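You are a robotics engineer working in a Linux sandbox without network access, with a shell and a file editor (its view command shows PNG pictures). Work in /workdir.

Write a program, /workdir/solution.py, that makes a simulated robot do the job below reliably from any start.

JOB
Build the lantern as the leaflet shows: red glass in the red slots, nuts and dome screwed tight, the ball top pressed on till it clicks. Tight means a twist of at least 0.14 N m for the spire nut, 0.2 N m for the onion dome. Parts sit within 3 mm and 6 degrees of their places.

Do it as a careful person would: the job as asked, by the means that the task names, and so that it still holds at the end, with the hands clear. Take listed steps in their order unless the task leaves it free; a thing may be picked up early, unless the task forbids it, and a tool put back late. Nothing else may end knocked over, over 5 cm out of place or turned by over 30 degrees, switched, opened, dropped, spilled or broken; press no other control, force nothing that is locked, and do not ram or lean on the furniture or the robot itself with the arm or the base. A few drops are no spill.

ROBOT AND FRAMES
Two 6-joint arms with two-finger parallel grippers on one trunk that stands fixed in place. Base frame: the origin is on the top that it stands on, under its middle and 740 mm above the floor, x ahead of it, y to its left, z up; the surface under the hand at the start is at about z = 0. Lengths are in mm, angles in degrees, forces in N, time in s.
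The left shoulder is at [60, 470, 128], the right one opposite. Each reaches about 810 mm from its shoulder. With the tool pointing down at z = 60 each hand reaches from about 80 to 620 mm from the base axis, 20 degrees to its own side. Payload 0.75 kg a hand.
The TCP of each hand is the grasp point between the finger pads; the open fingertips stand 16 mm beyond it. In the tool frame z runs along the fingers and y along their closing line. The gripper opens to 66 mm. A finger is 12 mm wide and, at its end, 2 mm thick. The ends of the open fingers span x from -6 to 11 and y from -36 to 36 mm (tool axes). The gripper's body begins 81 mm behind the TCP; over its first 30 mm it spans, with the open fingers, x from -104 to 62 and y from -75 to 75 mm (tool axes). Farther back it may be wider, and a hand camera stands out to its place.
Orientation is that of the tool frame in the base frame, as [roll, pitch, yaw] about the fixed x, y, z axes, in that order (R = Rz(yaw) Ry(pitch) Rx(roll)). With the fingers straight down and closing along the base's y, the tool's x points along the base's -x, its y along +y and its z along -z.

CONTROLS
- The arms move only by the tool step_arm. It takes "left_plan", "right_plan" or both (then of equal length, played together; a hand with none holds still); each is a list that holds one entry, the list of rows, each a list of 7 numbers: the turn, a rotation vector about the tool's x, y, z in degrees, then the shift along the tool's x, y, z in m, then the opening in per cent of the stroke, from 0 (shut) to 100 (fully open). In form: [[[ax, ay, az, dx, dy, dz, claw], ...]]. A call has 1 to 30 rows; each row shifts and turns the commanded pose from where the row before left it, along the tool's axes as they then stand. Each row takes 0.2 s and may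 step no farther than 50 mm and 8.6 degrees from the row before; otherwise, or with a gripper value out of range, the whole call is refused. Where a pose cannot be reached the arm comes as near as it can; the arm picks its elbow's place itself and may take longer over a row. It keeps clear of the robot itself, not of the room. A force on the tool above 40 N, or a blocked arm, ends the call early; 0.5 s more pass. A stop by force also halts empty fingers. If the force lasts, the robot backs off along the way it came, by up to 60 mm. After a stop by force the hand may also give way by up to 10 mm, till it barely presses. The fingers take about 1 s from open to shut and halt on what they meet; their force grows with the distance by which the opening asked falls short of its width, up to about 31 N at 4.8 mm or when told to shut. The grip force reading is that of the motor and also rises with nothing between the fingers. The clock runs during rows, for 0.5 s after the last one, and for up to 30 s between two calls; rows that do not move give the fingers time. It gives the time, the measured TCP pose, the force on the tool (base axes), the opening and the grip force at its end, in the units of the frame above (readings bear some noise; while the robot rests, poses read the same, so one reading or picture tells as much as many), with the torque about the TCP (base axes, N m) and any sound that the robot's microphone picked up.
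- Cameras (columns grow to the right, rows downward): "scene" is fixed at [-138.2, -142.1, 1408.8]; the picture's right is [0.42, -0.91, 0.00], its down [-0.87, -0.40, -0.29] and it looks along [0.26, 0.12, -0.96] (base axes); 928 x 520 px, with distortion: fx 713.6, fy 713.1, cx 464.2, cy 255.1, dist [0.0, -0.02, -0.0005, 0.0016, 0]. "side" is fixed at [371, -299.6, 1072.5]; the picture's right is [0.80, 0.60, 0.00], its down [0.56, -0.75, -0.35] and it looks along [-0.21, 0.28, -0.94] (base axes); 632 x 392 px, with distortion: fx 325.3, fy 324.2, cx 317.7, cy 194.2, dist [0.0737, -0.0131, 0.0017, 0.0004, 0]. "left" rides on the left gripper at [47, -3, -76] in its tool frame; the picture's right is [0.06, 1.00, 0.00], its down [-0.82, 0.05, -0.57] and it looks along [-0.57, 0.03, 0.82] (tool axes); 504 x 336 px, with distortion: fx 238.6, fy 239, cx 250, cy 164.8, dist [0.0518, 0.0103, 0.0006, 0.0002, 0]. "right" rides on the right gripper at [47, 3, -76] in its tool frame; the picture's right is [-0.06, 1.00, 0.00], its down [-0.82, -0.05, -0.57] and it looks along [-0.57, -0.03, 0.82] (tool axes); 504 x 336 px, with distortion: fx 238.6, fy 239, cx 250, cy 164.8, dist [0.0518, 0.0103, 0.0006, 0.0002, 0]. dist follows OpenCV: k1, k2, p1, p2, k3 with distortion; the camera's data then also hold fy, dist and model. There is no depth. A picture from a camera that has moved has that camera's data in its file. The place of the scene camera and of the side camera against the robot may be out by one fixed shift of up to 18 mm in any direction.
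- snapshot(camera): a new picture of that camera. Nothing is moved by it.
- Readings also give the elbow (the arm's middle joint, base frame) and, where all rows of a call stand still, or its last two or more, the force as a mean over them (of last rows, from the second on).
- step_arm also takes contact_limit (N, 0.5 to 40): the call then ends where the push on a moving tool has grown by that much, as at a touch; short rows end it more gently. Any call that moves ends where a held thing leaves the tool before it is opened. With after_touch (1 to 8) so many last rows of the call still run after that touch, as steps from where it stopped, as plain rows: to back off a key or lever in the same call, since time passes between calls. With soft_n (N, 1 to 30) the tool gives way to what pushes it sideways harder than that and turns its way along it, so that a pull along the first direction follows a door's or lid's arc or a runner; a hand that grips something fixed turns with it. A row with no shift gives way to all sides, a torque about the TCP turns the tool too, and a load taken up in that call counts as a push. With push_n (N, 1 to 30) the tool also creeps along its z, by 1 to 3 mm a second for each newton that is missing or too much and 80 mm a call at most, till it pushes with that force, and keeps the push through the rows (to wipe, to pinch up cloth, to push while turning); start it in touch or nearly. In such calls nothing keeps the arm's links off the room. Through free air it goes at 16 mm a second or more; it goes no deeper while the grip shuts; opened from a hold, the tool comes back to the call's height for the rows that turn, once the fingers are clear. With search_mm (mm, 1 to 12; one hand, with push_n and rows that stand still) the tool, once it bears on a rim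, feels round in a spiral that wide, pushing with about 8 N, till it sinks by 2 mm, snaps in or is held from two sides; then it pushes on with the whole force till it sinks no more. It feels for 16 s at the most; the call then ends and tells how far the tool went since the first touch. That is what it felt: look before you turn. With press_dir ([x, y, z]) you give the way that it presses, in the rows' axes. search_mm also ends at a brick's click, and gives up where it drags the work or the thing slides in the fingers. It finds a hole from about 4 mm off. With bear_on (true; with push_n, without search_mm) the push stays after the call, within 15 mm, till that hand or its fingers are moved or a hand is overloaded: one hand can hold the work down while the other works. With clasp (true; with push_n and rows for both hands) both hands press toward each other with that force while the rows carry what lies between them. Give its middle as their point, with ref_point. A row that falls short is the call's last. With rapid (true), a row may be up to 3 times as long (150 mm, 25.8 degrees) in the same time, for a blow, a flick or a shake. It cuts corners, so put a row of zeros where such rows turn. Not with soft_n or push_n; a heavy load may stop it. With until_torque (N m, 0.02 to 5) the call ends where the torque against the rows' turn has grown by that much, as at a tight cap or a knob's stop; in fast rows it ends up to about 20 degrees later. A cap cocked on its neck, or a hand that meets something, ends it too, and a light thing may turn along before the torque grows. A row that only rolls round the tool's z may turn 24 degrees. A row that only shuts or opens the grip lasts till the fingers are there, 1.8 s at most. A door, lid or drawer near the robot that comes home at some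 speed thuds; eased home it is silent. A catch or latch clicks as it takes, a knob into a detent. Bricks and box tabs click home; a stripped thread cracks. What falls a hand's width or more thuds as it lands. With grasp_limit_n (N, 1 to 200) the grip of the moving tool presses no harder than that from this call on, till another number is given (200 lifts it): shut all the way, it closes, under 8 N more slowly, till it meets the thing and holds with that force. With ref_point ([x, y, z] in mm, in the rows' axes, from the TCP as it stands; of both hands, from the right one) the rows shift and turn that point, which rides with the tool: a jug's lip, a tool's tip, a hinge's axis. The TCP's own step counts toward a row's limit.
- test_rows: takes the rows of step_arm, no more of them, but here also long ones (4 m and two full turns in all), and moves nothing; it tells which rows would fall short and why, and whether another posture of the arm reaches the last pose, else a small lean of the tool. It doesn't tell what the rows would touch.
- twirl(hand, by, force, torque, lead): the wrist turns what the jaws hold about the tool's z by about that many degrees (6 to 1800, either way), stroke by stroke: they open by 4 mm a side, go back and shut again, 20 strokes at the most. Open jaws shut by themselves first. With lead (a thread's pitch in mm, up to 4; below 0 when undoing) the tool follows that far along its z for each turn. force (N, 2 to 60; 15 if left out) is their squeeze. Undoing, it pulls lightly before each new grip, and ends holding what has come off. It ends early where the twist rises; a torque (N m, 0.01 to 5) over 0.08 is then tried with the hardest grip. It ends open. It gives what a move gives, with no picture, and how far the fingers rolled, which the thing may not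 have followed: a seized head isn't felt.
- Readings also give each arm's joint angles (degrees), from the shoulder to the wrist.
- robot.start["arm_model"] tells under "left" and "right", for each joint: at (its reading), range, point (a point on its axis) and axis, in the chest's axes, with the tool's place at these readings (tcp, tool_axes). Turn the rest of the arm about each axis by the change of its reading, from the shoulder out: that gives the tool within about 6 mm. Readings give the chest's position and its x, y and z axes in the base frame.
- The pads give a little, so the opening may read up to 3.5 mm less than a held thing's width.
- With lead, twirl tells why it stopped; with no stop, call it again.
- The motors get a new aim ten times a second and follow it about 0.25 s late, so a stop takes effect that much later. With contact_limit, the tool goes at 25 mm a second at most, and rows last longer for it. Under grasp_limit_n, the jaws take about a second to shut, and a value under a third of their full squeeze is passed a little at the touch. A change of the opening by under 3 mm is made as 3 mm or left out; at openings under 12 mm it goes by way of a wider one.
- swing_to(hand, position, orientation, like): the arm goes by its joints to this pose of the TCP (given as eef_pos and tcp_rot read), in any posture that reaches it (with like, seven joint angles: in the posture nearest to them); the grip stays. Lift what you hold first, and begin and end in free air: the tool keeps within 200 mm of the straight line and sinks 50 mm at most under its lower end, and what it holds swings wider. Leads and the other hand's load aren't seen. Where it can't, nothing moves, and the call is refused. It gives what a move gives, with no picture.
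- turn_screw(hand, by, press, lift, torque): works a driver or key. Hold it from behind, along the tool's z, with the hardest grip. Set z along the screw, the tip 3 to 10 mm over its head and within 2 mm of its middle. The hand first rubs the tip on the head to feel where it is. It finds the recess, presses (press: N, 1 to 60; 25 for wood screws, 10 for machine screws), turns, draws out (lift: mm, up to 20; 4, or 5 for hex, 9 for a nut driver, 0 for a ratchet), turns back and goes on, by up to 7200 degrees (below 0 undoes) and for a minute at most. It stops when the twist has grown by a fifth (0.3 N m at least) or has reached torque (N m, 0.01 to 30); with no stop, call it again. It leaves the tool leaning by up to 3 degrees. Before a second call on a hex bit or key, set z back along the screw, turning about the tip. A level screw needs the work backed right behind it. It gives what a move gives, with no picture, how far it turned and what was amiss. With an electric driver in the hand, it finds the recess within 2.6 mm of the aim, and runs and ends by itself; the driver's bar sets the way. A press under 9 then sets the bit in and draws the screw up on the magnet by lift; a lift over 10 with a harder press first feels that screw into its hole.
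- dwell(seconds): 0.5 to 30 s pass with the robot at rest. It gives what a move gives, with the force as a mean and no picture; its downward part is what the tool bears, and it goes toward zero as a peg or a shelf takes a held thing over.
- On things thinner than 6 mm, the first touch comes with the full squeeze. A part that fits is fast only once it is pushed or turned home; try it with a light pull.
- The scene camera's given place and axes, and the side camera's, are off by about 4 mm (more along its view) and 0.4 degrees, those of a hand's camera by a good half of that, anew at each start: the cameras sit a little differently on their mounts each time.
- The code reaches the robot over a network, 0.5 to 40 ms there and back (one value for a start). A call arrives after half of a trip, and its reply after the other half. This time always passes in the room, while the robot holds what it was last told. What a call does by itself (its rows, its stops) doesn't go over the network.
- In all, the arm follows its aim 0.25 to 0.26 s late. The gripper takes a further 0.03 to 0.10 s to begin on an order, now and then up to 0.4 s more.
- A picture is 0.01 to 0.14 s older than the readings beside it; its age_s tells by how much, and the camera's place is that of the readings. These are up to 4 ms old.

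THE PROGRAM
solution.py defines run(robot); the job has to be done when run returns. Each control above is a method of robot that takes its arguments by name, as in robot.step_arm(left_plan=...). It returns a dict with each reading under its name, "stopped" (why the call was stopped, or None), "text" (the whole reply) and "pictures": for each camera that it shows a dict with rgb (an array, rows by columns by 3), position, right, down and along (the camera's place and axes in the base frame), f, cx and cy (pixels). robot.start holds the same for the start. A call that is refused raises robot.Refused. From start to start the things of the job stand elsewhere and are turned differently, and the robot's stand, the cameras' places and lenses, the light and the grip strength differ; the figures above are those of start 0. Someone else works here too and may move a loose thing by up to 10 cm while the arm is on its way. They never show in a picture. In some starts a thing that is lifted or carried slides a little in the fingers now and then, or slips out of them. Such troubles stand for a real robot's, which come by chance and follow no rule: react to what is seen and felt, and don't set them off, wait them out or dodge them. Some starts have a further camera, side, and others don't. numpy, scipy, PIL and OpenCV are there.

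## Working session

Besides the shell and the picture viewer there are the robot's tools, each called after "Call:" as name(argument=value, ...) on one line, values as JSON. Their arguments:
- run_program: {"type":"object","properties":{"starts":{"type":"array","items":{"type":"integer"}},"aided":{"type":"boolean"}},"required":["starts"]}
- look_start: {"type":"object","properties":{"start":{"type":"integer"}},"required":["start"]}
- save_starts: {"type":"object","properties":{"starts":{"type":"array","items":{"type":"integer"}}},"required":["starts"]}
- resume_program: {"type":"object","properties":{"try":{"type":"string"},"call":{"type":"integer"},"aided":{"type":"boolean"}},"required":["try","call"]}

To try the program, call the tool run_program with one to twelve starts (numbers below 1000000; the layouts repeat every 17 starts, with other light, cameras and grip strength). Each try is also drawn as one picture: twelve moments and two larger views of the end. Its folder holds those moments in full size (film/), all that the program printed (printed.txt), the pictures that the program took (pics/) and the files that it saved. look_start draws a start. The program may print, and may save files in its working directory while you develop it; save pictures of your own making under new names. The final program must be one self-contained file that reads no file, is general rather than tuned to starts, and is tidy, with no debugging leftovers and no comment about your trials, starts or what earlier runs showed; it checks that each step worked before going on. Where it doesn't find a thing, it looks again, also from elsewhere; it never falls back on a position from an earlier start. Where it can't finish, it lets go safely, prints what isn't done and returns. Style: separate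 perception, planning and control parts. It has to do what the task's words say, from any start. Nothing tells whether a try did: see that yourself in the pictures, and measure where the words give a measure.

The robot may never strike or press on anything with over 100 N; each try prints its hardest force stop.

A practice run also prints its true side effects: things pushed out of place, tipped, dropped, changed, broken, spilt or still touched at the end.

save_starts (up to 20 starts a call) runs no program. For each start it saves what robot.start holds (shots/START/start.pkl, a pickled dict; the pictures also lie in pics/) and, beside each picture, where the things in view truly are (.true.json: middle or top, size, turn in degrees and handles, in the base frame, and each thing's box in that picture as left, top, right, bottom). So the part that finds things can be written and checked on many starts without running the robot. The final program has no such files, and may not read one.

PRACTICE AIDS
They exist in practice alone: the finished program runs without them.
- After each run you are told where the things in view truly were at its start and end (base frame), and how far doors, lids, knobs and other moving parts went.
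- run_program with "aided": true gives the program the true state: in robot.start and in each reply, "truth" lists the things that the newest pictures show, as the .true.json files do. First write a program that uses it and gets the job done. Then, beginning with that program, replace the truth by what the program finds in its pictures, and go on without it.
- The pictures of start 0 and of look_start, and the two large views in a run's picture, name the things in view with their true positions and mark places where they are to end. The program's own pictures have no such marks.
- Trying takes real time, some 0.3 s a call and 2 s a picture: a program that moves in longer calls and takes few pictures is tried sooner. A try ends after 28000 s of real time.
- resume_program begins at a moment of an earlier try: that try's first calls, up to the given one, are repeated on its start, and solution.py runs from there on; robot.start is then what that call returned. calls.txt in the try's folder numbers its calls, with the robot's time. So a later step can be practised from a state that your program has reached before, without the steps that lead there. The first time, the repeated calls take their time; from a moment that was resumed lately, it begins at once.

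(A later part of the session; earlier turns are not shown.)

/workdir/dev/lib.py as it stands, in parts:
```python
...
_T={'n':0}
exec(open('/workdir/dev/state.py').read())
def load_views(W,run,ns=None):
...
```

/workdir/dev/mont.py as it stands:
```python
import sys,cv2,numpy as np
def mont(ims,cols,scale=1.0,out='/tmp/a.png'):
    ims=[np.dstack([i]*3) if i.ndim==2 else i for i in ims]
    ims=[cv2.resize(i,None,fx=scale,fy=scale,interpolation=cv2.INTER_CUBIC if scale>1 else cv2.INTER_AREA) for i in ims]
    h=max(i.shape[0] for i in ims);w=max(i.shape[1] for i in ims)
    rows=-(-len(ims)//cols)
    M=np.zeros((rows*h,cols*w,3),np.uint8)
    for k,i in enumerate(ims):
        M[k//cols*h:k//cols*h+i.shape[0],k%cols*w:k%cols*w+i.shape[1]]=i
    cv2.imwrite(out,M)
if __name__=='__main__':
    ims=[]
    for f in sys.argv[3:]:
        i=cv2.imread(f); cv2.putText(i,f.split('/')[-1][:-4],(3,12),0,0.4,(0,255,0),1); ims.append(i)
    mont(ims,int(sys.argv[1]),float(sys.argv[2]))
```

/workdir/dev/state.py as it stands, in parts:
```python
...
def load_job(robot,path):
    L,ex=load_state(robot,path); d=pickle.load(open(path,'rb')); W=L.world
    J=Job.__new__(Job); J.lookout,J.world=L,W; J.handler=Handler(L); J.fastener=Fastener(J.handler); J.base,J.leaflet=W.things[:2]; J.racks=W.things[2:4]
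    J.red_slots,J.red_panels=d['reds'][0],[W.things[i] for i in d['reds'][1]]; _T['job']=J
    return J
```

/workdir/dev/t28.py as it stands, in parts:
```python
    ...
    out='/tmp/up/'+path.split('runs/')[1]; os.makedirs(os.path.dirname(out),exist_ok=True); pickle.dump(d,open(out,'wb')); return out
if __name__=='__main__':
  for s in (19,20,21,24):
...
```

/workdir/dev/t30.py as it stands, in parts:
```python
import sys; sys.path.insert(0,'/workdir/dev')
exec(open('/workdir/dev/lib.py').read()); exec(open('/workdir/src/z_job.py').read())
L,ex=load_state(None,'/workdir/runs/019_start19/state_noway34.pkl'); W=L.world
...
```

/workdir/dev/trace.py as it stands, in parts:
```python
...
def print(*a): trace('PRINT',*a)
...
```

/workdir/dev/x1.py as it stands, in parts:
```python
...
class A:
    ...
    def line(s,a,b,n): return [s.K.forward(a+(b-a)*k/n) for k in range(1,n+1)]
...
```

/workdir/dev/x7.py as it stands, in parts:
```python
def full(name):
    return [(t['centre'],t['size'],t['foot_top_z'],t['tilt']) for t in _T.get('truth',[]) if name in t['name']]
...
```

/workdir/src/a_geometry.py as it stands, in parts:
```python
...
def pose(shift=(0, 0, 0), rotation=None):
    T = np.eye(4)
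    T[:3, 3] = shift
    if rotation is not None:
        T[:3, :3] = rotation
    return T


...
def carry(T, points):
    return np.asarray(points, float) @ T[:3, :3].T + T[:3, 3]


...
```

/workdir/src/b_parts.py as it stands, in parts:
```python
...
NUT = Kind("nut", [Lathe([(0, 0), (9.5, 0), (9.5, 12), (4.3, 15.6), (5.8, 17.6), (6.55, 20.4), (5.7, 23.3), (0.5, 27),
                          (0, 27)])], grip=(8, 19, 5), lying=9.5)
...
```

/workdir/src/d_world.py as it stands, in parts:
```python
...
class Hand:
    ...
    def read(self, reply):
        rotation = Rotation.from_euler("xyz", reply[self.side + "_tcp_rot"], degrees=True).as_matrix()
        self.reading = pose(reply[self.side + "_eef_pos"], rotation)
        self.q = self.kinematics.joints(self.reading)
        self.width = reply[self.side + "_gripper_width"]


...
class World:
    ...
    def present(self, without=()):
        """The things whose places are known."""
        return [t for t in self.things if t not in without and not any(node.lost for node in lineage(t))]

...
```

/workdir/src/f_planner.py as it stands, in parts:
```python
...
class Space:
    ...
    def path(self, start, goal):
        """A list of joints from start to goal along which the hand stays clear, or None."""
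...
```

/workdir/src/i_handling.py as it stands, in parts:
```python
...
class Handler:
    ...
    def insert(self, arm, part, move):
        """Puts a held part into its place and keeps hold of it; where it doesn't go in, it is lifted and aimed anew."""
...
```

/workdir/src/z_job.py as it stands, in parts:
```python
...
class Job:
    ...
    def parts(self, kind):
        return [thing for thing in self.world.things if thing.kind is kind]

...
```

Call:
run_program(starts=[17,18,19,22,23,24,25,26,27,28,29,30], aided=true)

```text
start 17: the program ran to its end; ended at 969 s after 750 calls; force stops 0; side effects: none; picture: runs/020_start17/film.png
truly, at the start (base frame, mm): lantern base middle [316.0, 15.0, 63.0], turned 88.0 degrees; candle socket middle [166.0, 47.0, 14.0], turned 5.0 degrees; short candle middle [419.0, -112.0, 29.0], turned 112.0 degrees; lantern column middle [184.0, 370.0, 60.0], turned -110.0 degrees; pierced brass panel middle [288.0, 449.0, 59.0], turned -29.0 degrees; lantern column middle [167.0, 323.0, 60.0], turned -110.0 degrees; red glass panel middle [292.0, 299.0, 59.0], turned -29.0 degrees; lantern column middle [150.0, 276.0, 60.0], turned -110.0 degrees; pierced brass panel middle [290.0, 399.0, 59.0], turned -29.0 degrees; lantern column middle [133.0, 229.0, 60.0], turned -110.0 degrees; red glass panel middle [293.0, 249.0, 59.0], turned -29.0 degrees; lantern column middle [116.0, 182.0, 60.0], turned -110.0 degrees; pierced brass panel middle [291.0, 349.0, 59.0], turned -29.0 degrees; lantern column middle [99.0, 135.0, 60.0], turned -110.0 degrees; red glass panel middle [294.0, 199.0, 59.0], turned -29.0 degrees; lantern roof middle [272.0, -191.0, 14.0], turned -112.0 degrees
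truly, at the end (base frame, mm): lantern base middle [316.0, 16.0, 63.0], turned 89.0 degrees; candle socket middle [316.0, 16.0, 30.0], turned 50.0 degrees; short candle middle [316.0, 15.0, 57.0], turned 113.0 degrees; lantern column middle [262.0, 48.0, 64.0], turned -147.0 degrees; pierced brass panel middle [290.0, 63.0, 63.0], turned -151.0 degrees; lantern column middle [317.0, 78.0, 64.0], turned -118.0 degrees; red glass panel middle [263.0, 18.0, 63.0], turned -91.0 degrees; lantern column middle [261.0, -14.0, 64.0], turned -107.0 degrees; pierced brass panel middle [287.0, -29.0, 63.0], turned -31.0 degrees; lantern column middle [370.0, 47.0, 64.0], turned -77.0 degrees; red glass panel middle [343.0, 62.0, 63.0], turned -31.0 degrees; lantern column middle [315.0, -46.0, 64.0], turned -136.0 degrees; pierced brass panel middle [370.0, 16.0, 63.0], turned -91.0 degrees; lantern column middle [369.0, -16.0, 64.0], turned -136.0 degrees; red glass panel middle [340.0, -29.0, 63.0], turned -151.0 degrees; lantern roof middle [316.0, 15.0, 126.0], turned -151.0 degrees
troubles 0 | [750 969s] PRINT Not fitted: dome, ball, nut, nut | [750 969s] real 1431.09 cpu 104.46 MB 243

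start 18: the program ran to its end; ended at 1462 s after 1179 calls; force stops 0; side effects: none; picture: runs/020_start18/film.png
truly, at the start (base frame, mm): lantern base middle [295.0, -98.0, 63.0], turned -104.0 degrees; candle socket middle [430.0, -172.0, 14.0], turned -165.0 degrees; short candle middle [459.0, -266.0, 29.0], turned 60.0 degrees; lantern column middle [307.0, 307.0, 60.0], turned -107.0 degrees; pierced brass panel middle [414.0, 297.0, 59.0], turned -29.0 degrees; lantern column middle [293.0, 259.0, 60.0], turned -107.0 degrees; red glass panel middle [417.0, 147.0, 59.0], turned -29.0 degrees; lantern column middle [279.0, 211.0, 60.0], turned -107.0 degrees; pierced brass panel middle [415.0, 247.0, 59.0], turned -29.0 degrees; lantern column middle [264.0, 163.0, 60.0], turned -107.0 degrees; red glass panel middle [418.0, 97.0, 59.0], turned -29.0 degrees; lantern column middle [250.0, 115.0, 60.0], turned -107.0 degrees; pierced brass panel middle [416.0, 197.0, 59.0], turned -29.0 degrees; lantern column middle [236.0, 67.0, 60.0], turned -107.0 degrees; red glass panel middle [419.0, 47.0, 59.0], turned -29.0 degrees; lantern roof middle [257.0, -337.0, 14.0], turned -74.0 degrees
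truly, at the end (base frame, mm): lantern base middle [295.0, -99.0, 63.0], turned -104.0 degrees; candle socket middle [296.0, -98.0, 30.0], turned 178.0 degrees; short candle middle [295.0, -99.0, 57.0], turned 73.0 degrees; lantern column middle [250.0, -55.0, 64.0], turned -155.0 degrees; pierced brass panel middle [246.0, -86.0, 63.0], turned -104.0 degrees; lantern column middle [310.0, -39.0, 64.0], turned -135.0 degrees; red glass panel middle [280.0, -50.0, 63.0], turned 16.0 degrees; lantern column middle [236.0, -117.0, 64.0], turned -138.0 degrees; pierced brass panel middle [332.0, -60.0, 63.0], turned -44.0 degrees; lantern column middle [355.0, -81.0, 64.0], turned -119.0 degrees; red glass panel middle [260.0, -135.0, 63.0], turned -44.0 degrees; lantern column middle [281.0, -158.0, 64.0], turned -119.0 degrees; pierced brass panel middle [310.0, -150.0, 63.0], turned -163.0 degrees; lantern column middle [341.0, -142.0, 64.0], turned -134.0 degrees; red glass panel middle [347.0, -112.0, 63.0], turned 76.0 degrees; lantern roof middle [296.0, -98.0, 126.0], turned -104.0 degrees
troubles 2 | [1179 1462s] PRINT The lantern is built. | [1179 1462s] real 2064.80 cpu 116.00 MB 258

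start 19: the program ran to its end; ended at 1390 s after 1043 calls; force stops 0; side effects: none; picture: runs/020_start19/film.png
truly, at the start (base frame, mm): lantern base middle [266.0, -19.0, 63.0], turned -93.0 degrees; candle socket middle [398.0, -94.0, 14.0], turned 98.0 degrees; short candle middle [165.0, -350.0, 29.0], turned -128.0 degrees; lantern column middle [248.0, 364.0, 60.0], turned -80.0 degrees; pierced brass panel middle [377.0, 368.0, 59.0], turned -29.0 degrees; lantern column middle [257.0, 314.0, 60.0], turned -80.0 degrees; red glass panel middle [379.0, 218.0, 59.0], turned -29.0 degrees; lantern column middle [266.0, 265.0, 60.0], turned -80.0 degrees; pierced brass panel middle [378.0, 318.0, 59.0], turned -29.0 degrees; lantern column middle [275.0, 216.0, 60.0], turned -80.0 degrees; red glass panel middle [379.0, 168.0, 59.0], turned -29.0 degrees; lantern column middle [284.0, 167.0, 60.0], turned -80.0 degrees; pierced brass panel middle [378.0, 268.0, 59.0], turned -29.0 degrees; lantern column middle [293.0, 118.0, 60.0], turned -80.0 degrees; red glass panel middle [380.0, 118.0, 59.0], turned -29.0 degrees; lantern roof middle [301.0, -295.0, 14.0], turned -89.0 degrees
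truly, at the end (base frame, mm): lantern base middle [261.0, -15.0, 63.0], turned -99.0 degrees; candle socket middle [260.0, -15.0, 30.0], turned 131.0 degrees; short candle middle [260.0, -15.0, 57.0], turned -107.0 degrees; lantern column middle [270.0, 46.0, 64.0], turned -114.0 degrees; pierced brass panel middle [295.0, 26.0, 63.0], turned -39.0 degrees; lantern column middle [213.0, 23.0, 64.0], turned -130.0 degrees; red glass panel middle [241.0, 35.0, 63.0], turned 21.0 degrees; lantern column middle [318.0, 8.0, 64.0], turned -102.0 degrees; pierced brass panel middle [205.0, -7.0, 63.0], turned -99.0 degrees; lantern column middle [202.0, -38.0, 64.0], turned -105.0 degrees; red glass panel middle [313.0, -25.0, 63.0], turned -99.0 degrees; lantern column middle [309.0, -55.0, 64.0], turned -100.0 degrees; pierced brass panel middle [280.0, -65.0, 63.0], turned -159.0 degrees; lantern column middle [251.0, -77.0, 64.0], turned -100.0 degrees; red glass panel middle [228.0, -58.0, 63.0], turned -39.0 degrees; lantern roof middle [260.0, -15.0, 126.0], turned -99.0 degrees
troubles 12 | [1043 1390s] PRINT Not fitted: dome, ball, nut | [1043 1390s] real 1805.87 cpu 114.12 MB 237

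start 22: the program ran to its end; ended at 1599 s after 1266 calls; force stops 0; side effects: none; picture: runs/020_start22/film.png
truly, at the start (base frame, mm): lantern base middle [247.0, -27.0, 63.0], turned -89.0 degrees; candle socket middle [512.0, -415.0, 14.0], turned 11.0 degrees; short candle middle [388.0, -121.0, 29.0], turned -100.0 degrees; lantern column middle [130.0, 351.0, 60.0], turned -62.0 degrees; pierced brass panel middle [373.0, 370.0, 59.0], turned -24.0 degrees; lantern column middle [153.0, 307.0, 60.0], turned -62.0 degrees; red glass panel middle [388.0, 221.0, 59.0], turned -24.0 degrees; lantern column middle [176.0, 263.0, 60.0], turned -62.0 degrees; pierced brass panel middle [378.0, 320.0, 59.0], turned -24.0 degrees; lantern column middle [199.0, 219.0, 60.0], turned -62.0 degrees; red glass panel middle [394.0, 171.0, 59.0], turned -24.0 degrees; lantern column middle [223.0, 174.0, 60.0], turned -62.0 degrees; pierced brass panel middle [383.0, 270.0, 59.0], turned -24.0 degrees; lantern column middle [246.0, 130.0, 60.0], turned -62.0 degrees; red glass panel middle [399.0, 121.0, 59.0], turned -24.0 degrees; lantern roof middle [261.0, -277.0, 14.0], turned -84.0 degrees
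truly, at the end (base frame, mm): lantern base middle [241.0, -30.0, 63.0], turned -86.0 degrees; candle socket middle [240.0, -30.0, 30.0], turned 88.0 degrees; short candle middle [240.0, -30.0, 57.0], turned -80.0 degrees; lantern column middle [236.0, 31.0, 64.0], turned -10.0 degrees; pierced brass panel middle [265.0, 18.0, 63.0], turned -26.0 degrees; lantern column middle [184.0, -4.0, 64.0], turned -71.0 degrees; red glass panel middle [210.0, 11.0, 63.0], turned -146.0 degrees; lantern column middle [292.0, 4.0, 64.0], turned -55.0 degrees; pierced brass panel middle [187.0, -35.0, 63.0], turned -86.0 degrees; lantern column middle [189.0, -66.0, 64.0], turned -71.0 degrees; red glass panel middle [297.0, -26.0, 63.0], turned -86.0 degrees; lantern column middle [296.0, -57.0, 64.0], turned -56.0 degrees; pierced brass panel middle [271.0, -74.0, 63.0], turned -145.0 degrees; lantern column middle [246.0, -93.0, 64.0], turned -74.0 degrees; red glass panel middle [219.0, -79.0, 63.0], turned -26.0 degrees; lantern roof middle [241.0, -30.0, 126.0], turned -86.0 degrees
troubles 9 | [1266 1599s] PRINT The lantern is built. | [1266 1599s] real 2043.98 cpu 129.78 MB 239

start 23: the program ran to its end; ended at 1327 s after 1054 calls; force stops 0; side effects: none; picture: runs/020_start23/film.png
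truly, at the start (base frame, mm): lantern base middle [287.0, -30.0, 63.0], turned -90.0 degrees; candle socket middle [472.0, -152.0, 14.0], turned -131.0 degrees; short candle middle [433.0, -59.0, 29.0], turned -93.0 degrees; lantern column middle [225.0, 409.0, 60.0], turned -97.0 degrees; pierced brass panel middle [331.0, 350.0, 59.0], turned -7.0 degrees; lantern column middle [219.0, 360.0, 60.0], turned -97.0 degrees; red glass panel middle [391.0, 212.0, 59.0], turned -7.0 degrees; lantern column middle [213.0, 310.0, 60.0], turned -97.0 degrees; pierced brass panel middle [351.0, 304.0, 59.0], turned -7.0 degrees; lantern column middle [207.0, 260.0, 60.0], turned -97.0 degrees; red glass panel middle [411.0, 167.0, 59.0], turned -7.0 degrees; lantern column middle [201.0, 211.0, 60.0], turned -97.0 degrees; pierced brass panel middle [371.0, 258.0, 59.0], turned -7.0 degrees; lantern column middle [194.0, 161.0, 60.0], turned -97.0 degrees; red glass panel middle [431.0, 121.0, 59.0], turned -7.0 degrees; lantern roof middle [234.0, -356.0, 14.0], turned 118.0 degrees
truly, at the end (base frame, mm): lantern base middle [287.0, -30.0, 63.0], turned -91.0 degrees; candle socket middle [286.0, -29.0, 30.0], turned -116.0 degrees; short candle middle [286.0, -29.0, 57.0], turned -77.0 degrees; lantern column middle [287.0, 33.0, 64.0], turned -134.0 degrees; pierced brass panel middle [314.0, 16.0, 63.0], turned -31.0 degrees; lantern column middle [233.0, 2.0, 64.0], turned -135.0 degrees; red glass panel middle [260.0, 17.0, 63.0], turned 29.0 degrees; lantern column middle [340.0, 1.0, 64.0], turned -108.0 degrees; pierced brass panel middle [233.0, -30.0, 63.0], turned -91.0 degrees; lantern column middle [232.0, -60.0, 64.0], turned -121.0 degrees; red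 glass panel middle [341.0, -29.0, 63.0], turned -91.0 degrees; lantern column middle [340.0, -62.0, 64.0], turned -91.0 degrees; pierced brass panel middle [313.0, -77.0, 63.0], turned -150.0 degrees; lantern column middle [287.0, -92.0, 64.0], turned -122.0 degrees; red glass panel middle [262.0, -75.0, 63.0], turned -31.0 degrees; lantern roof middle [287.0, -29.0, 126.0], turned 149.0 degrees
troubles 0 | [1054 1327s] PRINT The lantern is built. | [1054 1327s] real 1818.02 cpu 122.88 MB 238

start 24: the program ran to its end; ended at 1029 s after 764 calls; force stops 0; side effects: none; picture: runs/020_start24/film.png
truly, at the start (base frame, mm): lantern base middle [264.0, -9.0, 63.0], turned -105.0 degrees; candle socket middle [396.0, -276.0, 14.0], turned 180.0 degrees; short candle middle [136.0, 42.0, 29.0], turned 75.0 degrees; lantern column middle [192.0, 459.0, 60.0], turned -86.0 degrees; pierced brass panel middle [396.0, 432.0, 59.0], turned -35.0 degrees; lantern column middle [195.0, 409.0, 60.0], turned -86.0 degrees; red glass panel middle [383.0, 283.0, 59.0], turned -35.0 degrees; lantern column middle [198.0, 359.0, 60.0], turned -86.0 degrees; pierced brass panel middle [392.0, 382.0, 59.0], turned -35.0 degrees; lantern column middle [202.0, 309.0, 60.0], turned -86.0 degrees; red glass panel middle [379.0, 233.0, 59.0], turned -35.0 degrees; lantern column middle [205.0, 259.0, 60.0], turned -86.0 degrees; pierced brass panel middle [387.0, 332.0, 59.0], turned -35.0 degrees; lantern column middle [208.0, 209.0, 60.0], turned -86.0 degrees; red glass panel middle [374.0, 183.0, 59.0], turned -35.0 degrees; lantern roof middle [150.0, -308.0, 14.0], turned -107.0 degrees
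truly, at the end (base frame, mm): lantern base middle [264.0, -8.0, 63.0], turned -104.0 degrees; candle socket middle [263.0, -8.0, 30.0], turned -149.0 degrees; short candle middle [263.0, -8.0, 57.0], turned 45.0 degrees; lantern column middle [220.0, 35.0, 64.0], turned -104.0 degrees; pierced brass panel middle [211.0, 4.0, 63.0], turned -104.0 degrees; lantern column middle [279.0, 52.0, 64.0], turned -120.0 degrees; red glass panel middle [250.0, 44.0, 63.0], turned 15.0 degrees; lantern column middle [204.0, -25.0, 64.0], turned -138.0 degrees; pierced brass panel middle [300.0, 31.0, 63.0], turned -45.0 degrees; lantern column middle [323.0, 9.0, 64.0], turned -107.0 degrees; red glass panel middle [226.0, -46.0, 63.0], turned -44.0 degrees; lantern column middle [248.0, -69.0, 64.0], turned -106.0 degrees; pierced brass panel middle [278.0, -60.0, 63.0], turned -164.0 degrees; lantern column middle [308.0, -52.0, 64.0], turned -89.0 degrees; red glass panel middle [318.0, -21.0, 63.0], turned -104.0 degrees; lantern roof middle [264.0, -8.0, 126.0], turned 16.0 degrees
troubles 0 | [764 1029s] PRINT Not fitted: dome, ball, nut | [764 1029s] real 1432.29 cpu 97.17 MB 246

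start 25: the program ran to its end; ended at 1612 s after 1302 calls; force stops 0; side effects: none; picture: runs/020_start25/film.png
truly, at the start (base frame, mm): lantern base middle [264.0, -51.0, 63.0], turned -108.0 degrees; candle socket middle [449.0, -252.0, 14.0], turned -155.0 degrees; short candle middle [419.0, -118.0, 29.0], turned 29.0 degrees; lantern column middle [268.0, 368.0, 60.0], turned -97.0 degrees; pierced brass panel middle [370.0, 376.0, 59.0], turned -33.0 degrees; lantern column middle [262.0, 318.0, 60.0], turned -97.0 degrees; red glass panel middle [363.0, 226.0, 59.0], turned -33.0 degrees; lantern column middle [257.0, 268.0, 60.0], turned -97.0 degrees; pierced brass panel middle [368.0, 326.0, 59.0], turned -33.0 degrees; lantern column middle [251.0, 219.0, 60.0], turned -97.0 degrees; red glass panel middle [361.0, 176.0, 59.0], turned -33.0 degrees; lantern column middle [245.0, 169.0, 60.0], turned -97.0 degrees; pierced brass panel middle [365.0, 276.0, 59.0], turned -33.0 degrees; lantern column middle [240.0, 119.0, 60.0], turned -97.0 degrees; red glass panel middle [358.0, 126.0, 59.0], turned -33.0 degrees; lantern roof middle [307.0, -429.0, 14.0], turned -74.0 degrees
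truly, at the end (base frame, mm): lantern base middle [258.0, -54.0, 63.0], turned -107.0 degrees; candle socket middle [258.0, -54.0, 30.0], turned -171.0 degrees; short candle middle [257.0, -54.0, 57.0], turned 26.0 degrees; lantern column middle [216.0, -8.0, 64.0], turned -156.0 degrees; pierced brass panel middle [207.0, -38.0, 63.0], turned -108.0 degrees; lantern column middle [277.0, 5.0, 64.0], turned -123.0 degrees; red glass panel middle [245.0, -2.0, 63.0], turned 13.0 degrees; lantern column middle [198.0, -68.0, 64.0], turned -159.0 degrees; pierced brass panel middle [297.0, -18.0, 63.0], turned -47.0 degrees; lantern column middle [319.0, -40.0, 64.0], turned -109.0 degrees; red glass panel middle [222.0, -90.0, 63.0], turned -47.0 degrees; lantern column middle [240.0, -114.0, 64.0], turned -110.0 degrees; pierced brass panel middle [268.0, -104.0, 63.0], turned -167.0 degrees; lantern column middle [300.0, -100.0, 64.0], turned -110.0 degrees; red glass panel middle [309.0, -71.0, 63.0], turned -107.0 degrees; lantern roof middle [257.0, -54.0, 126.0], turned 13.0 degrees
troubles 11 | [1302 1612s] PRINT The lantern is built. | [1302 1612s] real 2261.11 cpu 121.83 MB 239

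start 26: the program ran to its end; ended at 989 s after 765 calls; force stops 0; side effects: none; picture: runs/020_start26/film.png
truly, at the start (base frame, mm): lantern base middle [209.0, 38.0, 63.0], turned -91.0 degrees; candle socket middle [59.0, -217.0, 14.0], turned -49.0 degrees; short candle middle [387.0, -124.0, 29.0], turned 2.0 degrees; lantern column middle [206.0, 444.0, 60.0], turned -90.0 degrees; pierced brass panel middle [297.0, 446.0, 59.0], turned -24.0 degrees; lantern column middle [206.0, 394.0, 60.0], turned -90.0 degrees; red glass panel middle [311.0, 297.0, 59.0], turned -24.0 degrees; lantern column middle [206.0, 344.0, 60.0], turned -90.0 degrees; pierced brass panel middle [301.0, 396.0, 59.0], turned -24.0 degrees; lantern column middle [205.0, 294.0, 60.0], turned -90.0 degrees; red glass panel middle [316.0, 247.0, 59.0], turned -24.0 degrees; lantern column middle [205.0, 244.0, 60.0], turned -90.0 degrees; pierced brass panel middle [306.0, 346.0, 59.0], turned -24.0 degrees; lantern column middle [205.0, 194.0, 60.0], turned -90.0 degrees; red glass panel middle [321.0, 197.0, 59.0], turned -24.0 degrees; lantern roof middle [269.0, -303.0, 14.0], turned 162.0 degrees
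truly, at the end (base frame, mm): lantern base middle [209.0, 40.0, 63.0], turned -91.0 degrees; candle socket middle [210.0, 40.0, 30.0], turned -172.0 degrees; short candle middle [210.0, 40.0, 57.0], turned 48.0 degrees; lantern column middle [211.0, 103.0, 64.0], turned -138.0 degrees; pierced brass panel middle [235.0, 84.0, 63.0], turned -31.0 degrees; lantern column middle [157.0, 73.0, 64.0], turned -134.0 degrees; red glass panel middle [184.0, 88.0, 63.0], turned -151.0 degrees; lantern column middle [263.0, 71.0, 64.0], turned -106.0 degrees; pierced brass panel middle [156.0, 42.0, 63.0], turned -91.0 degrees; lantern column middle [155.0, 11.0, 64.0], turned -106.0 degrees; red glass panel middle [263.0, 39.0, 63.0], turned -91.0 degrees; pierced brass panel middle [236.0, -6.0, 63.0], turned -151.0 degrees; lantern column middle [208.0, -22.0, 64.0], turned -108.0 degrees; red glass panel middle [181.0, -6.0, 63.0], turned -31.0 degrees; lantern roof middle [210.0, 40.0, 126.0], turned 149.0 degrees; spire nut middle [163.0, -123.0, 10.0], turned 6.0 degrees
troubles 1 | [765 989s] PRINT Not fitted: dome, ball, nut | [765 989s] real 1403.45 cpu 93.18 MB 235

start 27: the program ran to its end; ended at 1419 s after 1088 calls; force stops 1, the hardest at 40 N; side effects: none; picture: runs/020_start27/film.png
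truly, at the start (base frame, mm): lantern base middle [267.0, -23.0, 63.0], turned -92.0 degrees; candle socket middle [102.0, -137.0, 14.0], turned 112.0 degrees; short candle middle [474.0, -49.0, 29.0], turned 92.0 degrees; lantern column middle [255.0, 381.0, 60.0], turned -93.0 degrees; pierced brass panel middle [400.0, 298.0, 59.0], turned -29.0 degrees; lantern column middle [253.0, 331.0, 60.0], turned -93.0 degrees; red glass panel middle [403.0, 148.0, 59.0], turned -29.0 degrees; lantern column middle [250.0, 281.0, 60.0], turned -93.0 degrees; pierced brass panel middle [401.0, 248.0, 59.0], turned -29.0 degrees; lantern column middle [248.0, 231.0, 60.0], turned -93.0 degrees; red glass panel middle [404.0, 98.0, 59.0], turned -29.0 degrees; lantern column middle [246.0, 181.0, 60.0], turned -93.0 degrees; pierced brass panel middle [402.0, 198.0, 59.0], turned -29.0 degrees; lantern column middle [244.0, 131.0, 60.0], turned -93.0 degrees; red glass panel middle [405.0, 48.0, 59.0], turned -29.0 degrees; lantern roof middle [267.0, -448.0, 14.0], turned 1.0 degrees
truly, at the end (base frame, mm): lantern base middle [265.0, -26.0, 63.0], turned -92.0 degrees; candle socket middle [265.0, -26.0, 30.0], turned 98.0 degrees; short candle middle [264.0, -26.0, 57.0], turned 104.0 degrees; lantern column middle [268.0, 36.0, 64.0], turned -137.0 degrees; pierced brass panel middle [294.0, 19.0, 63.0], turned -33.0 degrees; lantern column middle [213.0, 7.0, 64.0], turned -138.0 degrees; red glass panel middle [239.0, 23.0, 63.0], turned 28.0 degrees; lantern column middle [320.0, 2.0, 64.0], turned -115.0 degrees; pierced brass panel middle [211.0, -26.0, 63.0], turned -93.0 degrees; lantern column middle [210.0, -55.0, 64.0], turned -126.0 degrees; red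 glass panel middle [316.0, -30.0, 63.0], turned -92.0 degrees; lantern column middle [317.0, -60.0, 64.0], turned -93.0 degrees; pierced brass panel middle [289.0, -74.0, 63.0], turned -152.0 degrees; lantern column middle [262.0, -89.0, 64.0], turned -107.0 degrees; red glass panel middle [236.0, -71.0, 63.0], turned -32.0 degrees; lantern roof middle [266.0, -26.0, 126.0], turned 27.0 degrees
troubles 3 | [1088 1419s] PRINT The lantern is built. | [1088 1419s] real 1927.80 cpu 131.18 MB 245

start 28: the program ran to its end; ended at 1423 s after 1109 calls; force stops 0; side effects: none; picture: runs/020_start28/film.png
truly, at the start (base frame, mm): lantern base middle [276.0, -49.0, 63.0], turned -82.0 degrees; candle socket middle [132.0, -223.0, 14.0], turned -175.0 degrees; short candle middle [436.0, -57.0, 29.0], turned 57.0 degrees; lantern column middle [181.0, 404.0, 60.0], turned -84.0 degrees; pierced brass panel middle [324.0, 408.0, 59.0], turned -31.0 degrees; lantern column middle [186.0, 354.0, 60.0], turned -84.0 degrees; red glass panel middle [322.0, 258.0, 59.0], turned -31.0 degrees; lantern column middle [191.0, 304.0, 60.0], turned -84.0 degrees; pierced brass panel middle [323.0, 358.0, 59.0], turned -31.0 degrees; lantern column middle [196.0, 254.0, 60.0], turned -84.0 degrees; red glass panel middle [322.0, 208.0, 59.0], turned -31.0 degrees; lantern column middle [201.0, 205.0, 60.0], turned -84.0 degrees; pierced brass panel middle [323.0, 308.0, 59.0], turned -31.0 degrees; lantern column middle [206.0, 155.0, 60.0], turned -84.0 degrees; red glass panel middle [321.0, 158.0, 59.0], turned -31.0 degrees; lantern roof middle [264.0, -408.0, 14.0], turned 56.0 degrees
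truly, at the end (base frame, mm): lantern base middle [272.0, -58.0, 63.0], turned -85.0 degrees; candle socket middle [272.0, -57.0, 30.0], turned -123.0 degrees; short candle middle [272.0, -57.0, 57.0], turned 72.0 degrees; lantern column middle [266.0, 4.0, 64.0], turned 153.0 degrees; pierced brass panel middle [293.0, -9.0, 63.0], turned -25.0 degrees; lantern column middle [216.0, -32.0, 64.0], turned -129.0 degrees; red glass panel middle [240.0, -14.0, 63.0], turned -145.0 degrees; lantern column middle [323.0, -23.0, 64.0], turned -101.0 degrees; pierced brass panel middle [219.0, -63.0, 63.0], turned -85.0 degrees; lantern column middle [222.0, -94.0, 64.0], turned -99.0 degrees; red glass panel middle [328.0, -53.0, 63.0], turned -85.0 degrees; lantern column middle [329.0, -84.0, 64.0], turned -87.0 degrees; pierced brass panel middle [303.0, -102.0, 63.0], turned -145.0 degrees; lantern column middle [278.0, -120.0, 64.0], turned -115.0 degrees; red glass panel middle [250.0, -107.0, 63.0], turned -25.0 degrees; lantern roof middle [271.0, -57.0, 126.0], turned 155.0 degrees
troubles 2 | [1109 1423s] PRINT The lantern is built. | [1109 1423s] real 1942.61 cpu 115.55 MB 238

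start 29: the program ran to its end; ended at 1332 s after 1056 calls; force stops 0; side effects: none; picture: runs/020_start29/film.png
truly, at the start (base frame, mm): lantern base middle [291.0, -51.0, 63.0], turned -90.0 degrees; candle socket middle [125.0, -321.0, 14.0], turned 51.0 degrees; short candle middle [517.0, -370.0, 29.0], turned 144.0 degrees; lantern column middle [145.0, 327.0, 60.0], turned -69.0 degrees; pierced brass panel middle [358.0, 390.0, 59.0], turned -18.0 degrees; lantern column middle [163.0, 281.0, 60.0], turned -69.0 degrees; red glass panel middle [389.0, 243.0, 59.0], turned -18.0 degrees; lantern column middle [181.0, 234.0, 60.0], turned -69.0 degrees; pierced brass panel middle [368.0, 341.0, 59.0], turned -18.0 degrees; lantern column middle [199.0, 187.0, 60.0], turned -69.0 degrees; red glass panel middle [399.0, 194.0, 59.0], turned -18.0 degrees; lantern column middle [217.0, 141.0, 60.0], turned -69.0 degrees; pierced brass panel middle [378.0, 292.0, 59.0], turned -18.0 degrees; lantern column middle [235.0, 94.0, 60.0], turned -69.0 degrees; red glass panel middle [409.0, 145.0, 59.0], turned -18.0 degrees; lantern roof middle [333.0, -287.0, 14.0], turned -87.0 degrees
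truly, at the end (base frame, mm): lantern base middle [289.0, -48.0, 63.0], turned -89.0 degrees; candle socket middle [290.0, -48.0, 30.0], turned 68.0 degrees; short candle middle [289.0, -48.0, 57.0], turned -170.0 degrees; lantern column middle [289.0, 14.0, 64.0], turned -74.0 degrees; pierced brass panel middle [317.0, -2.0, 63.0], turned -29.0 degrees; lantern column middle [235.0, -18.0, 64.0], turned -74.0 degrees; red glass panel middle [261.0, -3.0, 63.0], turned 30.0 degrees; lantern column middle [343.0, -17.0, 64.0], turned -59.0 degrees; pierced brass panel middle [236.0, -50.0, 63.0], turned -90.0 degrees; lantern column middle [236.0, -80.0, 64.0], turned -74.0 degrees; red glass panel middle [343.0, -48.0, 63.0], turned -90.0 degrees; lantern column middle [343.0, -79.0, 64.0], turned -89.0 degrees; pierced brass panel middle [316.0, -92.0, 63.0], turned -149.0 degrees; lantern column middle [290.0, -110.0, 64.0], turned -92.0 degrees; red glass panel middle [263.0, -95.0, 63.0], turned -29.0 degrees; lantern roof middle [290.0, -48.0, 126.0], turned -90.0 degrees
troubles 3 | [1056 1332s] PRINT The lantern is built. | [1056 1332s] real 1783.41 cpu 106.57 MB 241

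start 30: the program ran to its end; ended at 803 s after 605 calls; force stops 0; side effects: none; picture: runs/020_start30/film.png
truly, at the start (base frame, mm): lantern base middle [229.0, -54.0, 63.0], turned -102.0 degrees; candle socket middle [558.0, -321.0, 14.0], turned 9.0 degrees; short candle middle [410.0, -6.0, 29.0], turned 93.0 degrees; lantern column middle [133.0, 337.0, 60.0], turned -98.0 degrees; pierced brass panel middle [343.0, 357.0, 59.0], turned -52.0 degrees; lantern column middle [126.0, 288.0, 60.0], turned -98.0 degrees; red glass panel middle [288.0, 218.0, 59.0], turned -52.0 degrees; lantern column middle [119.0, 238.0, 60.0], turned -98.0 degrees; pierced brass panel middle [325.0, 311.0, 59.0], turned -52.0 degrees; lantern column middle [112.0, 189.0, 60.0], turned -98.0 degrees; red glass panel middle [269.0, 172.0, 59.0], turned -52.0 degrees; lantern column middle [105.0, 139.0, 60.0], turned -98.0 degrees; pierced brass panel middle [306.0, 265.0, 59.0], turned -52.0 degrees; lantern column middle [98.0, 90.0, 60.0], turned -98.0 degrees; red glass panel middle [250.0, 125.0, 59.0], turned -52.0 degrees; lantern roof middle [247.0, -329.0, 14.0], turned -96.0 degrees
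truly, at the end (base frame, mm): lantern base middle [229.0, -54.0, 63.0], turned -102.0 degrees; candle socket middle [229.0, -54.0, 30.0], turned -46.0 degrees; short candle middle [229.0, -53.0, 57.0], turned 84.0 degrees; lantern column middle [242.0, 7.0, 64.0], turned -72.0 degrees; pierced brass panel middle [355.0, 400.0, 8.0], turned -161.0 degrees; lantern column middle [183.0, -13.0, 64.0], turned -102.0 degrees; red glass panel middle [212.0, -3.0, 63.0], turned -162.0 degrees; lantern column middle [288.0, -35.0, 64.0], turned -87.0 degrees; pierced brass panel middle [178.0, -45.0, 63.0], turned -102.0 degrees; lantern column middle [170.0, -74.0, 64.0], turned -90.0 degrees; red glass panel middle [281.0, -66.0, 63.0], turned -102.0 degrees; lantern column middle [275.0, -96.0, 64.0], turned -116.0 degrees; pierced brass panel middle [246.0, -105.0, 63.0], turned -162.0 degrees; lantern column middle [217.0, -115.0, 64.0], turned -118.0 degrees; red glass panel middle [193.0, -97.0, 63.0], turned -42.0 degrees; lantern roof middle [247.0, -329.0, 14.0], turned -96.0 degrees
troubles 1 | [605 803s] PRINT Not fitted: panel, roof, dome, ball, nut, nut, nut | [605 803s] real 1103.64 cpu 82.99 MB 235
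```

```bash
cd /workdir; for s in 17 18 19 22 23 24 25 26 27 28 29 30; do echo "== $s"; grep -E "TROUBLE|PRINT [^T]|PRINT The|REPLY" runs/020_start$s/trace.txt | grep -v "heard: snap" | cut -c1-210; done
```

```text
== 17
[619 796s] PRINT no arm can bring this nut to that place
[619 796s] PRINT no arm can bring this nut to that place
[749 961s] PRINT no arm can bring this nut to that place
[749 961s] PRINT no arm can bring this nut to that place
[749 961s] PRINT no arm can bring this nut to that place
[749 961s] PRINT no arm can bring this nut to that place
[749 961s] PRINT Stopped: no nut can be brought to its place.
[750 969s] PRINT Not fitted: dome, ball, nut, nut
== 18
[205 326s] TROUBLE the column is not where it was [268.66 169.9   59.15] ['take', 'observe_loose'] TRUE lantern column [264.0, 163.0, 60.0] yaw -107.0 tilt 0 z [12.0, 108.0]
[1144 1414s] TROUBLE the ball is not where it was [480.97 -95.85  10.68] ['take', 'observe_loose'] 
[1179 1462s] PRINT The lantern is built.
== 19
[527 709s] PRINT no arm can bring this nut to that place
[839 1101s] TROUBLE the base is not where it was [267.03  46.59 135.03] ['fasten', 'screw', 'regrip', 'measure', 'observe_host'] 
[857 1126s] TROUBLE the base is not where it was [266.53  45.86 135.54] ['fasten', 'screw', 'regrip', 'measure', 'observe_host'] 
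[876 1152s] TROUBLE the base is not where it was [266.6   46.19 135.12] ['fasten', 'screw', 'regrip', 'measure', 'observe_host'] 
[895 1178s] TROUBLE the base is not where it was [266.59  46.28 135.43] ['fasten', 'screw', 'regrip', 'measure', 'observe_host'] 
[913 1203s] TROUBLE the base is not where it was [266.43  46.52 135.46] ['fasten', 'screw', 'regrip', 'measure', 'observe_host'] 
[931 1229s] TROUBLE the base is not where it was [266.48  46.53 135.06] ['fasten', 'screw', 'regrip', 'measure', 'observe_host'] 
[950 1255s] TROUBLE the base is not where it was [266.06  46.66 135.25] ['fasten', 'screw', 'regrip', 'measure', 'observe_host'] 
[968 1281s] TROUBLE the base is not where it was [266.11  46.96 134.73] ['fasten', 'screw', 'regrip', 'measure', 'observe_host'] 
[986 1307s] TROUBLE the base is not where it was [266.13  47.04 134.59] ['fasten', 'screw', 'regrip', 'measure', 'observe_host'] 
[1004 1332s] TROUBLE the base is not where it was [266.1   46.77 134.03] ['fasten', 'screw', 'regrip', 'measure', 'observe_host'] 
[1023 1358s] TROUBLE the base is not where it was [265.85  46.95 133.65] ['fasten', 'screw', 'regrip', 'measure', 'observe_host'] 
[1042 1385s] TROUBLE the base is not where it was [265.88  47.04 133.48] ['fasten', 'screw', 'regrip', 'measure', 'observe_host'] 
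[1042 1385s] PRINT Stopped: the nut can't be fitted.
[1043 1390s] PRINT Not fitted: dome, ball, nut
== 22
[466 613s] REPLY step_arm stopped in row 3 (left hand): the held thing left the tool; the commanded pose is now the measured one
[466 613s] PRINT The left arm stopped: stopped in row 3 (left hand): the held thing left the tool; the commanded pose is now the measured one
[467 614s] TROUBLE the panel is not in the left hand [385.2  321.3   94.05] ['take', 'check_width'] TRUE pierced brass panel [375.0, 319.0, 59.0] yaw -24.0 tilt 0 z [12.0, 106.0]
[649 831s] REPLY step_arm stopped in row 3 (right hand): the held thing left the tool; the commanded pose is now the measured one
[649 831s] PRINT The right arm stopped: stopped in row 3 (right hand): the held thing left the tool; the commanded pose is now the measured one
[650 832s] REPLY swing_to stopped (right hand): the held thing left the tool; the commanded pose is now the measured one
[650 832s] TROUBLE the roof is not in the right hand [ 267.77 -277.48   47.93] ['take', 'check_width'] TRUE lantern roof [260.0, -278.0, 14.0] yaw -85.0 tilt 0 z [0.0, 28.0]
[687 878s] TROUBLE the nut is not in the right hand [413.13 -66.59  13.83] ['take', 'check_width'] 
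[705 905s] TROUBLE the nut is not in the right hand [413.85 -68.    13.77] ['take', 'check_width'] 
[723 932s] TROUBLE the nut is not in the right hand [414.65 -68.67  13.69] ['take', 'check_width'] 
[741 959s] TROUBLE the nut is not in the right hand [414.43 -69.1   13.68] ['take', 'check_width'] 
[759 986s] TROUBLE the nut is not in the right hand [414.72 -69.73  13.66] ['take', 'check_width'] 
[777 1014s] TROUBLE the nut is not in the right hand [414.97 -69.74  13.66] ['take', 'check_width'] 
[795 1041s] TROUBLE the nut is not in the right hand [414.81 -69.69  13.71] ['take', 'check_width'] 
[1266 1599s] PRINT The lantern is built.
== 23
[571 750s] PRINT no arm can bring this nut to that place
[1054 1327s] PRINT The lantern is built.
== 24
[490 665s] PRINT no arm can bring this nut to that place
[513 704s] PRINT no arm can bring this nut to that place
[639 868s] PRINT no arm can bring this nut to that place
[763 1025s] PRINT no arm can bring this nut to that place
[763 1025s] PRINT Stopped: no nut can be brought to its place.
[764 1029s] PRINT Not fitted: dome, ball, nut
== 25
[714 930s] TROUBLE the base is not where it was [269.06   9.65 130.02] ['fasten', 'screw', 'regrip', 'measure', 'observe_host'] 
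[738 956s] TROUBLE the base is not where it was [268.97   9.81 128.81] ['fasten', 'screw', 'regrip', 'measure', 'observe_host'] 
[760 981s] TROUBLE the base is not where it was [268.95   9.67 128.4 ] ['fasten', 'screw', 'regrip', 'measure', 'observe_host'] 
[783 1008s] TROUBLE the base is not where it was [268.8   10.01 128.51] ['fasten', 'screw', 'regrip', 'measure', 'observe_host'] 
[806 1034s] TROUBLE the base is not where it was [269.06   9.   128.68] ['fasten', 'screw', 'regrip', 'measure', 'observe_host'] 
[829 1060s] TROUBLE the base is not where it was [268.81   9.35 128.98] ['fasten', 'screw', 'regrip', 'measure', 'observe_host'] 
[852 1086s] TROUBLE the base is not where it was [269.21  10.03 128.89] ['fasten', 'screw', 'regrip', 'measure', 'observe_host'] 
[875 1111s] TROUBLE the base is not where it was [268.99   9.93 129.18] ['fasten', 'screw', 'regrip', 'measure', 'observe_host'] 
[898 1138s] TROUBLE the base is not where it was [268.99  10.   128.8 ] ['fasten', 'screw', 'regrip', 'measure', 'observe_host'] 
[924 1165s] TROUBLE the base is not where it was [269.22   9.77 128.69] ['fasten', 'screw', 'regrip', 'measure', 'observe_host'] 
[1193 1487s] TROUBLE the base is not where it was [250.93 -53.99 164.1 ] ['fasten', 'screw', 'regrip', 'measure', 'observe_host'] 
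[1302 1612s] PRINT The lantern is built.
== 26
[184 297s] TROUBLE the right arm has no clear way [205.32 -22.72  64.7 ] ['insert', 'use', 'park', '_travel2', 'travel'] TRUE lantern column [208.0, -23.0, 64.0] yaw -108.0 tilt 1 z [16.0, 112.0]
[540 705s] PRINT no arm can bring this nut to that place
[564 733s] PRINT no arm can bring this nut to that place
[669 864s] PRINT no arm can bring this nut to that place
[764 984s] PRINT no arm can bring this nut to that place
[764 984s] PRINT Stopped: no nut can be brought to its place.
[765 989s] PRINT Not fitted: dome, ball, nut
== 27
[517 684s] PRINT no arm can bring this nut to that place
[527 702s] REPLY step_arm stopped in row 3 (right hand): the held thing left the tool; the commanded pose is now the measured one
[527 702s] PRINT The right arm stopped: stopped in row 3 (right hand): the held thing left the tool; the commanded pose is now the measured one
[528 703s] TROUBLE the nut is not in the right hand [ 337.31 -188.51   44.34] ['take', 'check_width'] 
[564 758s] PRINT no arm can bring this nut to that place
[695 935s] REPLY step_arm stopped in row 1 (right hand): the force on the tool passed its limit at 40 N (the readings are from after the stop); the commanded pose is now the measured one
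[695 935s] PRINT The right arm stopped: stopped in row 1 (right hand): the force on the tool passed its limit at 40 N (the readings are from after the stop); the commanded pose is now the measured one
[696 936s] TROUBLE the nut is not in the right hand [ 241.72 -169.1     8.99] ['take', 'check_width'] 
[853 1147s] REPLY step_arm stopped in row 5 (right hand): the held thing left the tool; the commanded pose is now the measured one
[853 1147s] PRINT The right arm stopped: stopped in row 5 (right hand): the held thing left the tool; the commanded pose is now the measured one
[854 1148s] TROUBLE the right arm was stopped on its way [ 228.56 -237.75  142.1 ] ['insert', 'bring', '_travel2', 'travel', 'follow'] 
[1088 1419s] PRINT The lantern is built.
== 28
[515 704s] PRINT no arm can bring this nut to that place
[938 1232s] TROUBLE the base is not where it was [221.37 -89.82 131.88] ['fasten', 'screw', 'regrip', 'measure', 'observe_host'] 
[1045 1345s] TROUBLE the base is not where it was [268.56 -53.69 163.51] ['fasten', 'screw', 'regrip', 'measure', 'observe_host'] 
[1109 1423s] PRINT The lantern is built.
== 29
[413 558s] TROUBLE the panel is not where it was put [238.27 -50.74  63.81] ['check_placed'] TRUE pierced brass panel [235.0, -51.0, 63.0] yaw -90.0 tilt 3 z [16.0, 110.0]
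[458 617s] TROUBLE the base is not where it was [226.1  -48.76  83.88] ['insert', 'bring', 'check_held', 'observe_host'] TRUE pierced brass panel [225.0, -48.0, 83.0] yaw -91.0 tilt 1 z [36.0, 130.0]
[664 867s] TROUBLE the base is not where it was [291.68  11.34 134.36] ['fasten', 'screw', 'regrip', 'measure', 'observe_host'] 
[1056 1332s] PRINT The lantern is built.
== 30
[482 640s] REPLY step_arm stopped in row 3 (left hand): the held thing left the tool; the commanded pose is now the measured one
[482 640s] PRINT The left arm stopped: stopped in row 3 (left hand): the held thing left the tool; the commanded pose is now the measured one
[483 641s] TROUBLE the panel is not in the left hand [343.33 357.82  94.13] ['take', 'check_width'] TRUE pierced brass panel [330.0, 376.0, 63.0] yaw -50.0 tilt 25 z [11.0, 115.0]
[604 799s] PRINT Stopped: can't find: panel.
[605 803s] PRINT Not fitted: panel, roof, dome, ball, nut, nut, nut
```

```bash
cd /workdir; export OMP_NUM_THREADS=1 OPENBLAS_NUM_THREADS=1; cat > dev/t31.py <<'E'
import sys; sys.path.insert(0,'/workdir/dev')
exec(open('/workdir/dev/lib.py').read()); exec(open('/workdir/src/z_job.py').read())
def plot(W,name):
    im=np.full((820,1200,3),255,np.uint8)
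    px=lambda p:(int(600-p[1]),int(780-p[0]))
    for t in W.present():
        for p in carry(W.pose(t),t.kind.shape.cloud): cv2.circle(im,px(p),1,(0,0,255) if t.kind is NUT else (120,120,120),-1)
        if t.kind is NUT: cv2.line(im,px(W.pose(t)[:3,3]),px(carry(W.pose(t),(0,0,45))),(255,0,0),1)
    for sh,T in W.fixtures:
        for p in carry(T,sh.cloud): cv2.circle(im,px(p),1,(0,0,0),-1)
    cv2.putText(im,name,(10,30),0,1,(0,0,0),2)
    return im
if __name__=='__main__':
  ims=[]
  for s in (17,24,26):
    J=load_job(None,f'/workdir/runs/020_start{s}/state_end.pkl'); W=J.world
    for n in J.parts(NUT): T=W.pose(n); print(s,n.fitted,T[:3,3],T[:3,2])
    ims.append(plot(W,str(s)))
  mont(ims,2,0.65)
E
python3 dev/t31.py
```

```text
17 True [371.64  45.83 116.78] [ 0.03 -0.01  1.  ]
17 False [ 301.11 -423.      9.12] [-0.4  -0.91  0.  ]
17 False [443.82  -9.55   9.21] [-1.    0.08 -0.  ]
24 False [409.44 -42.73   8.95] [ 0.99  0.16 -0.  ]
24 True [281.37  50.69 116.63] [ 0.02 -0.03  1.  ]
24 True [309.59 -53.76 116.  ] [0.02 0.01 1.  ]
26 True [152.34  11.26 115.31] [-0.01 -0.04  1.  ]
26 True [259.79  10.05 115.56] [-0.01 -0.03  1.  ]
26 False [ 147.34 -122.42    8.95] [ 0.99  0.13 -0.  ]
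```

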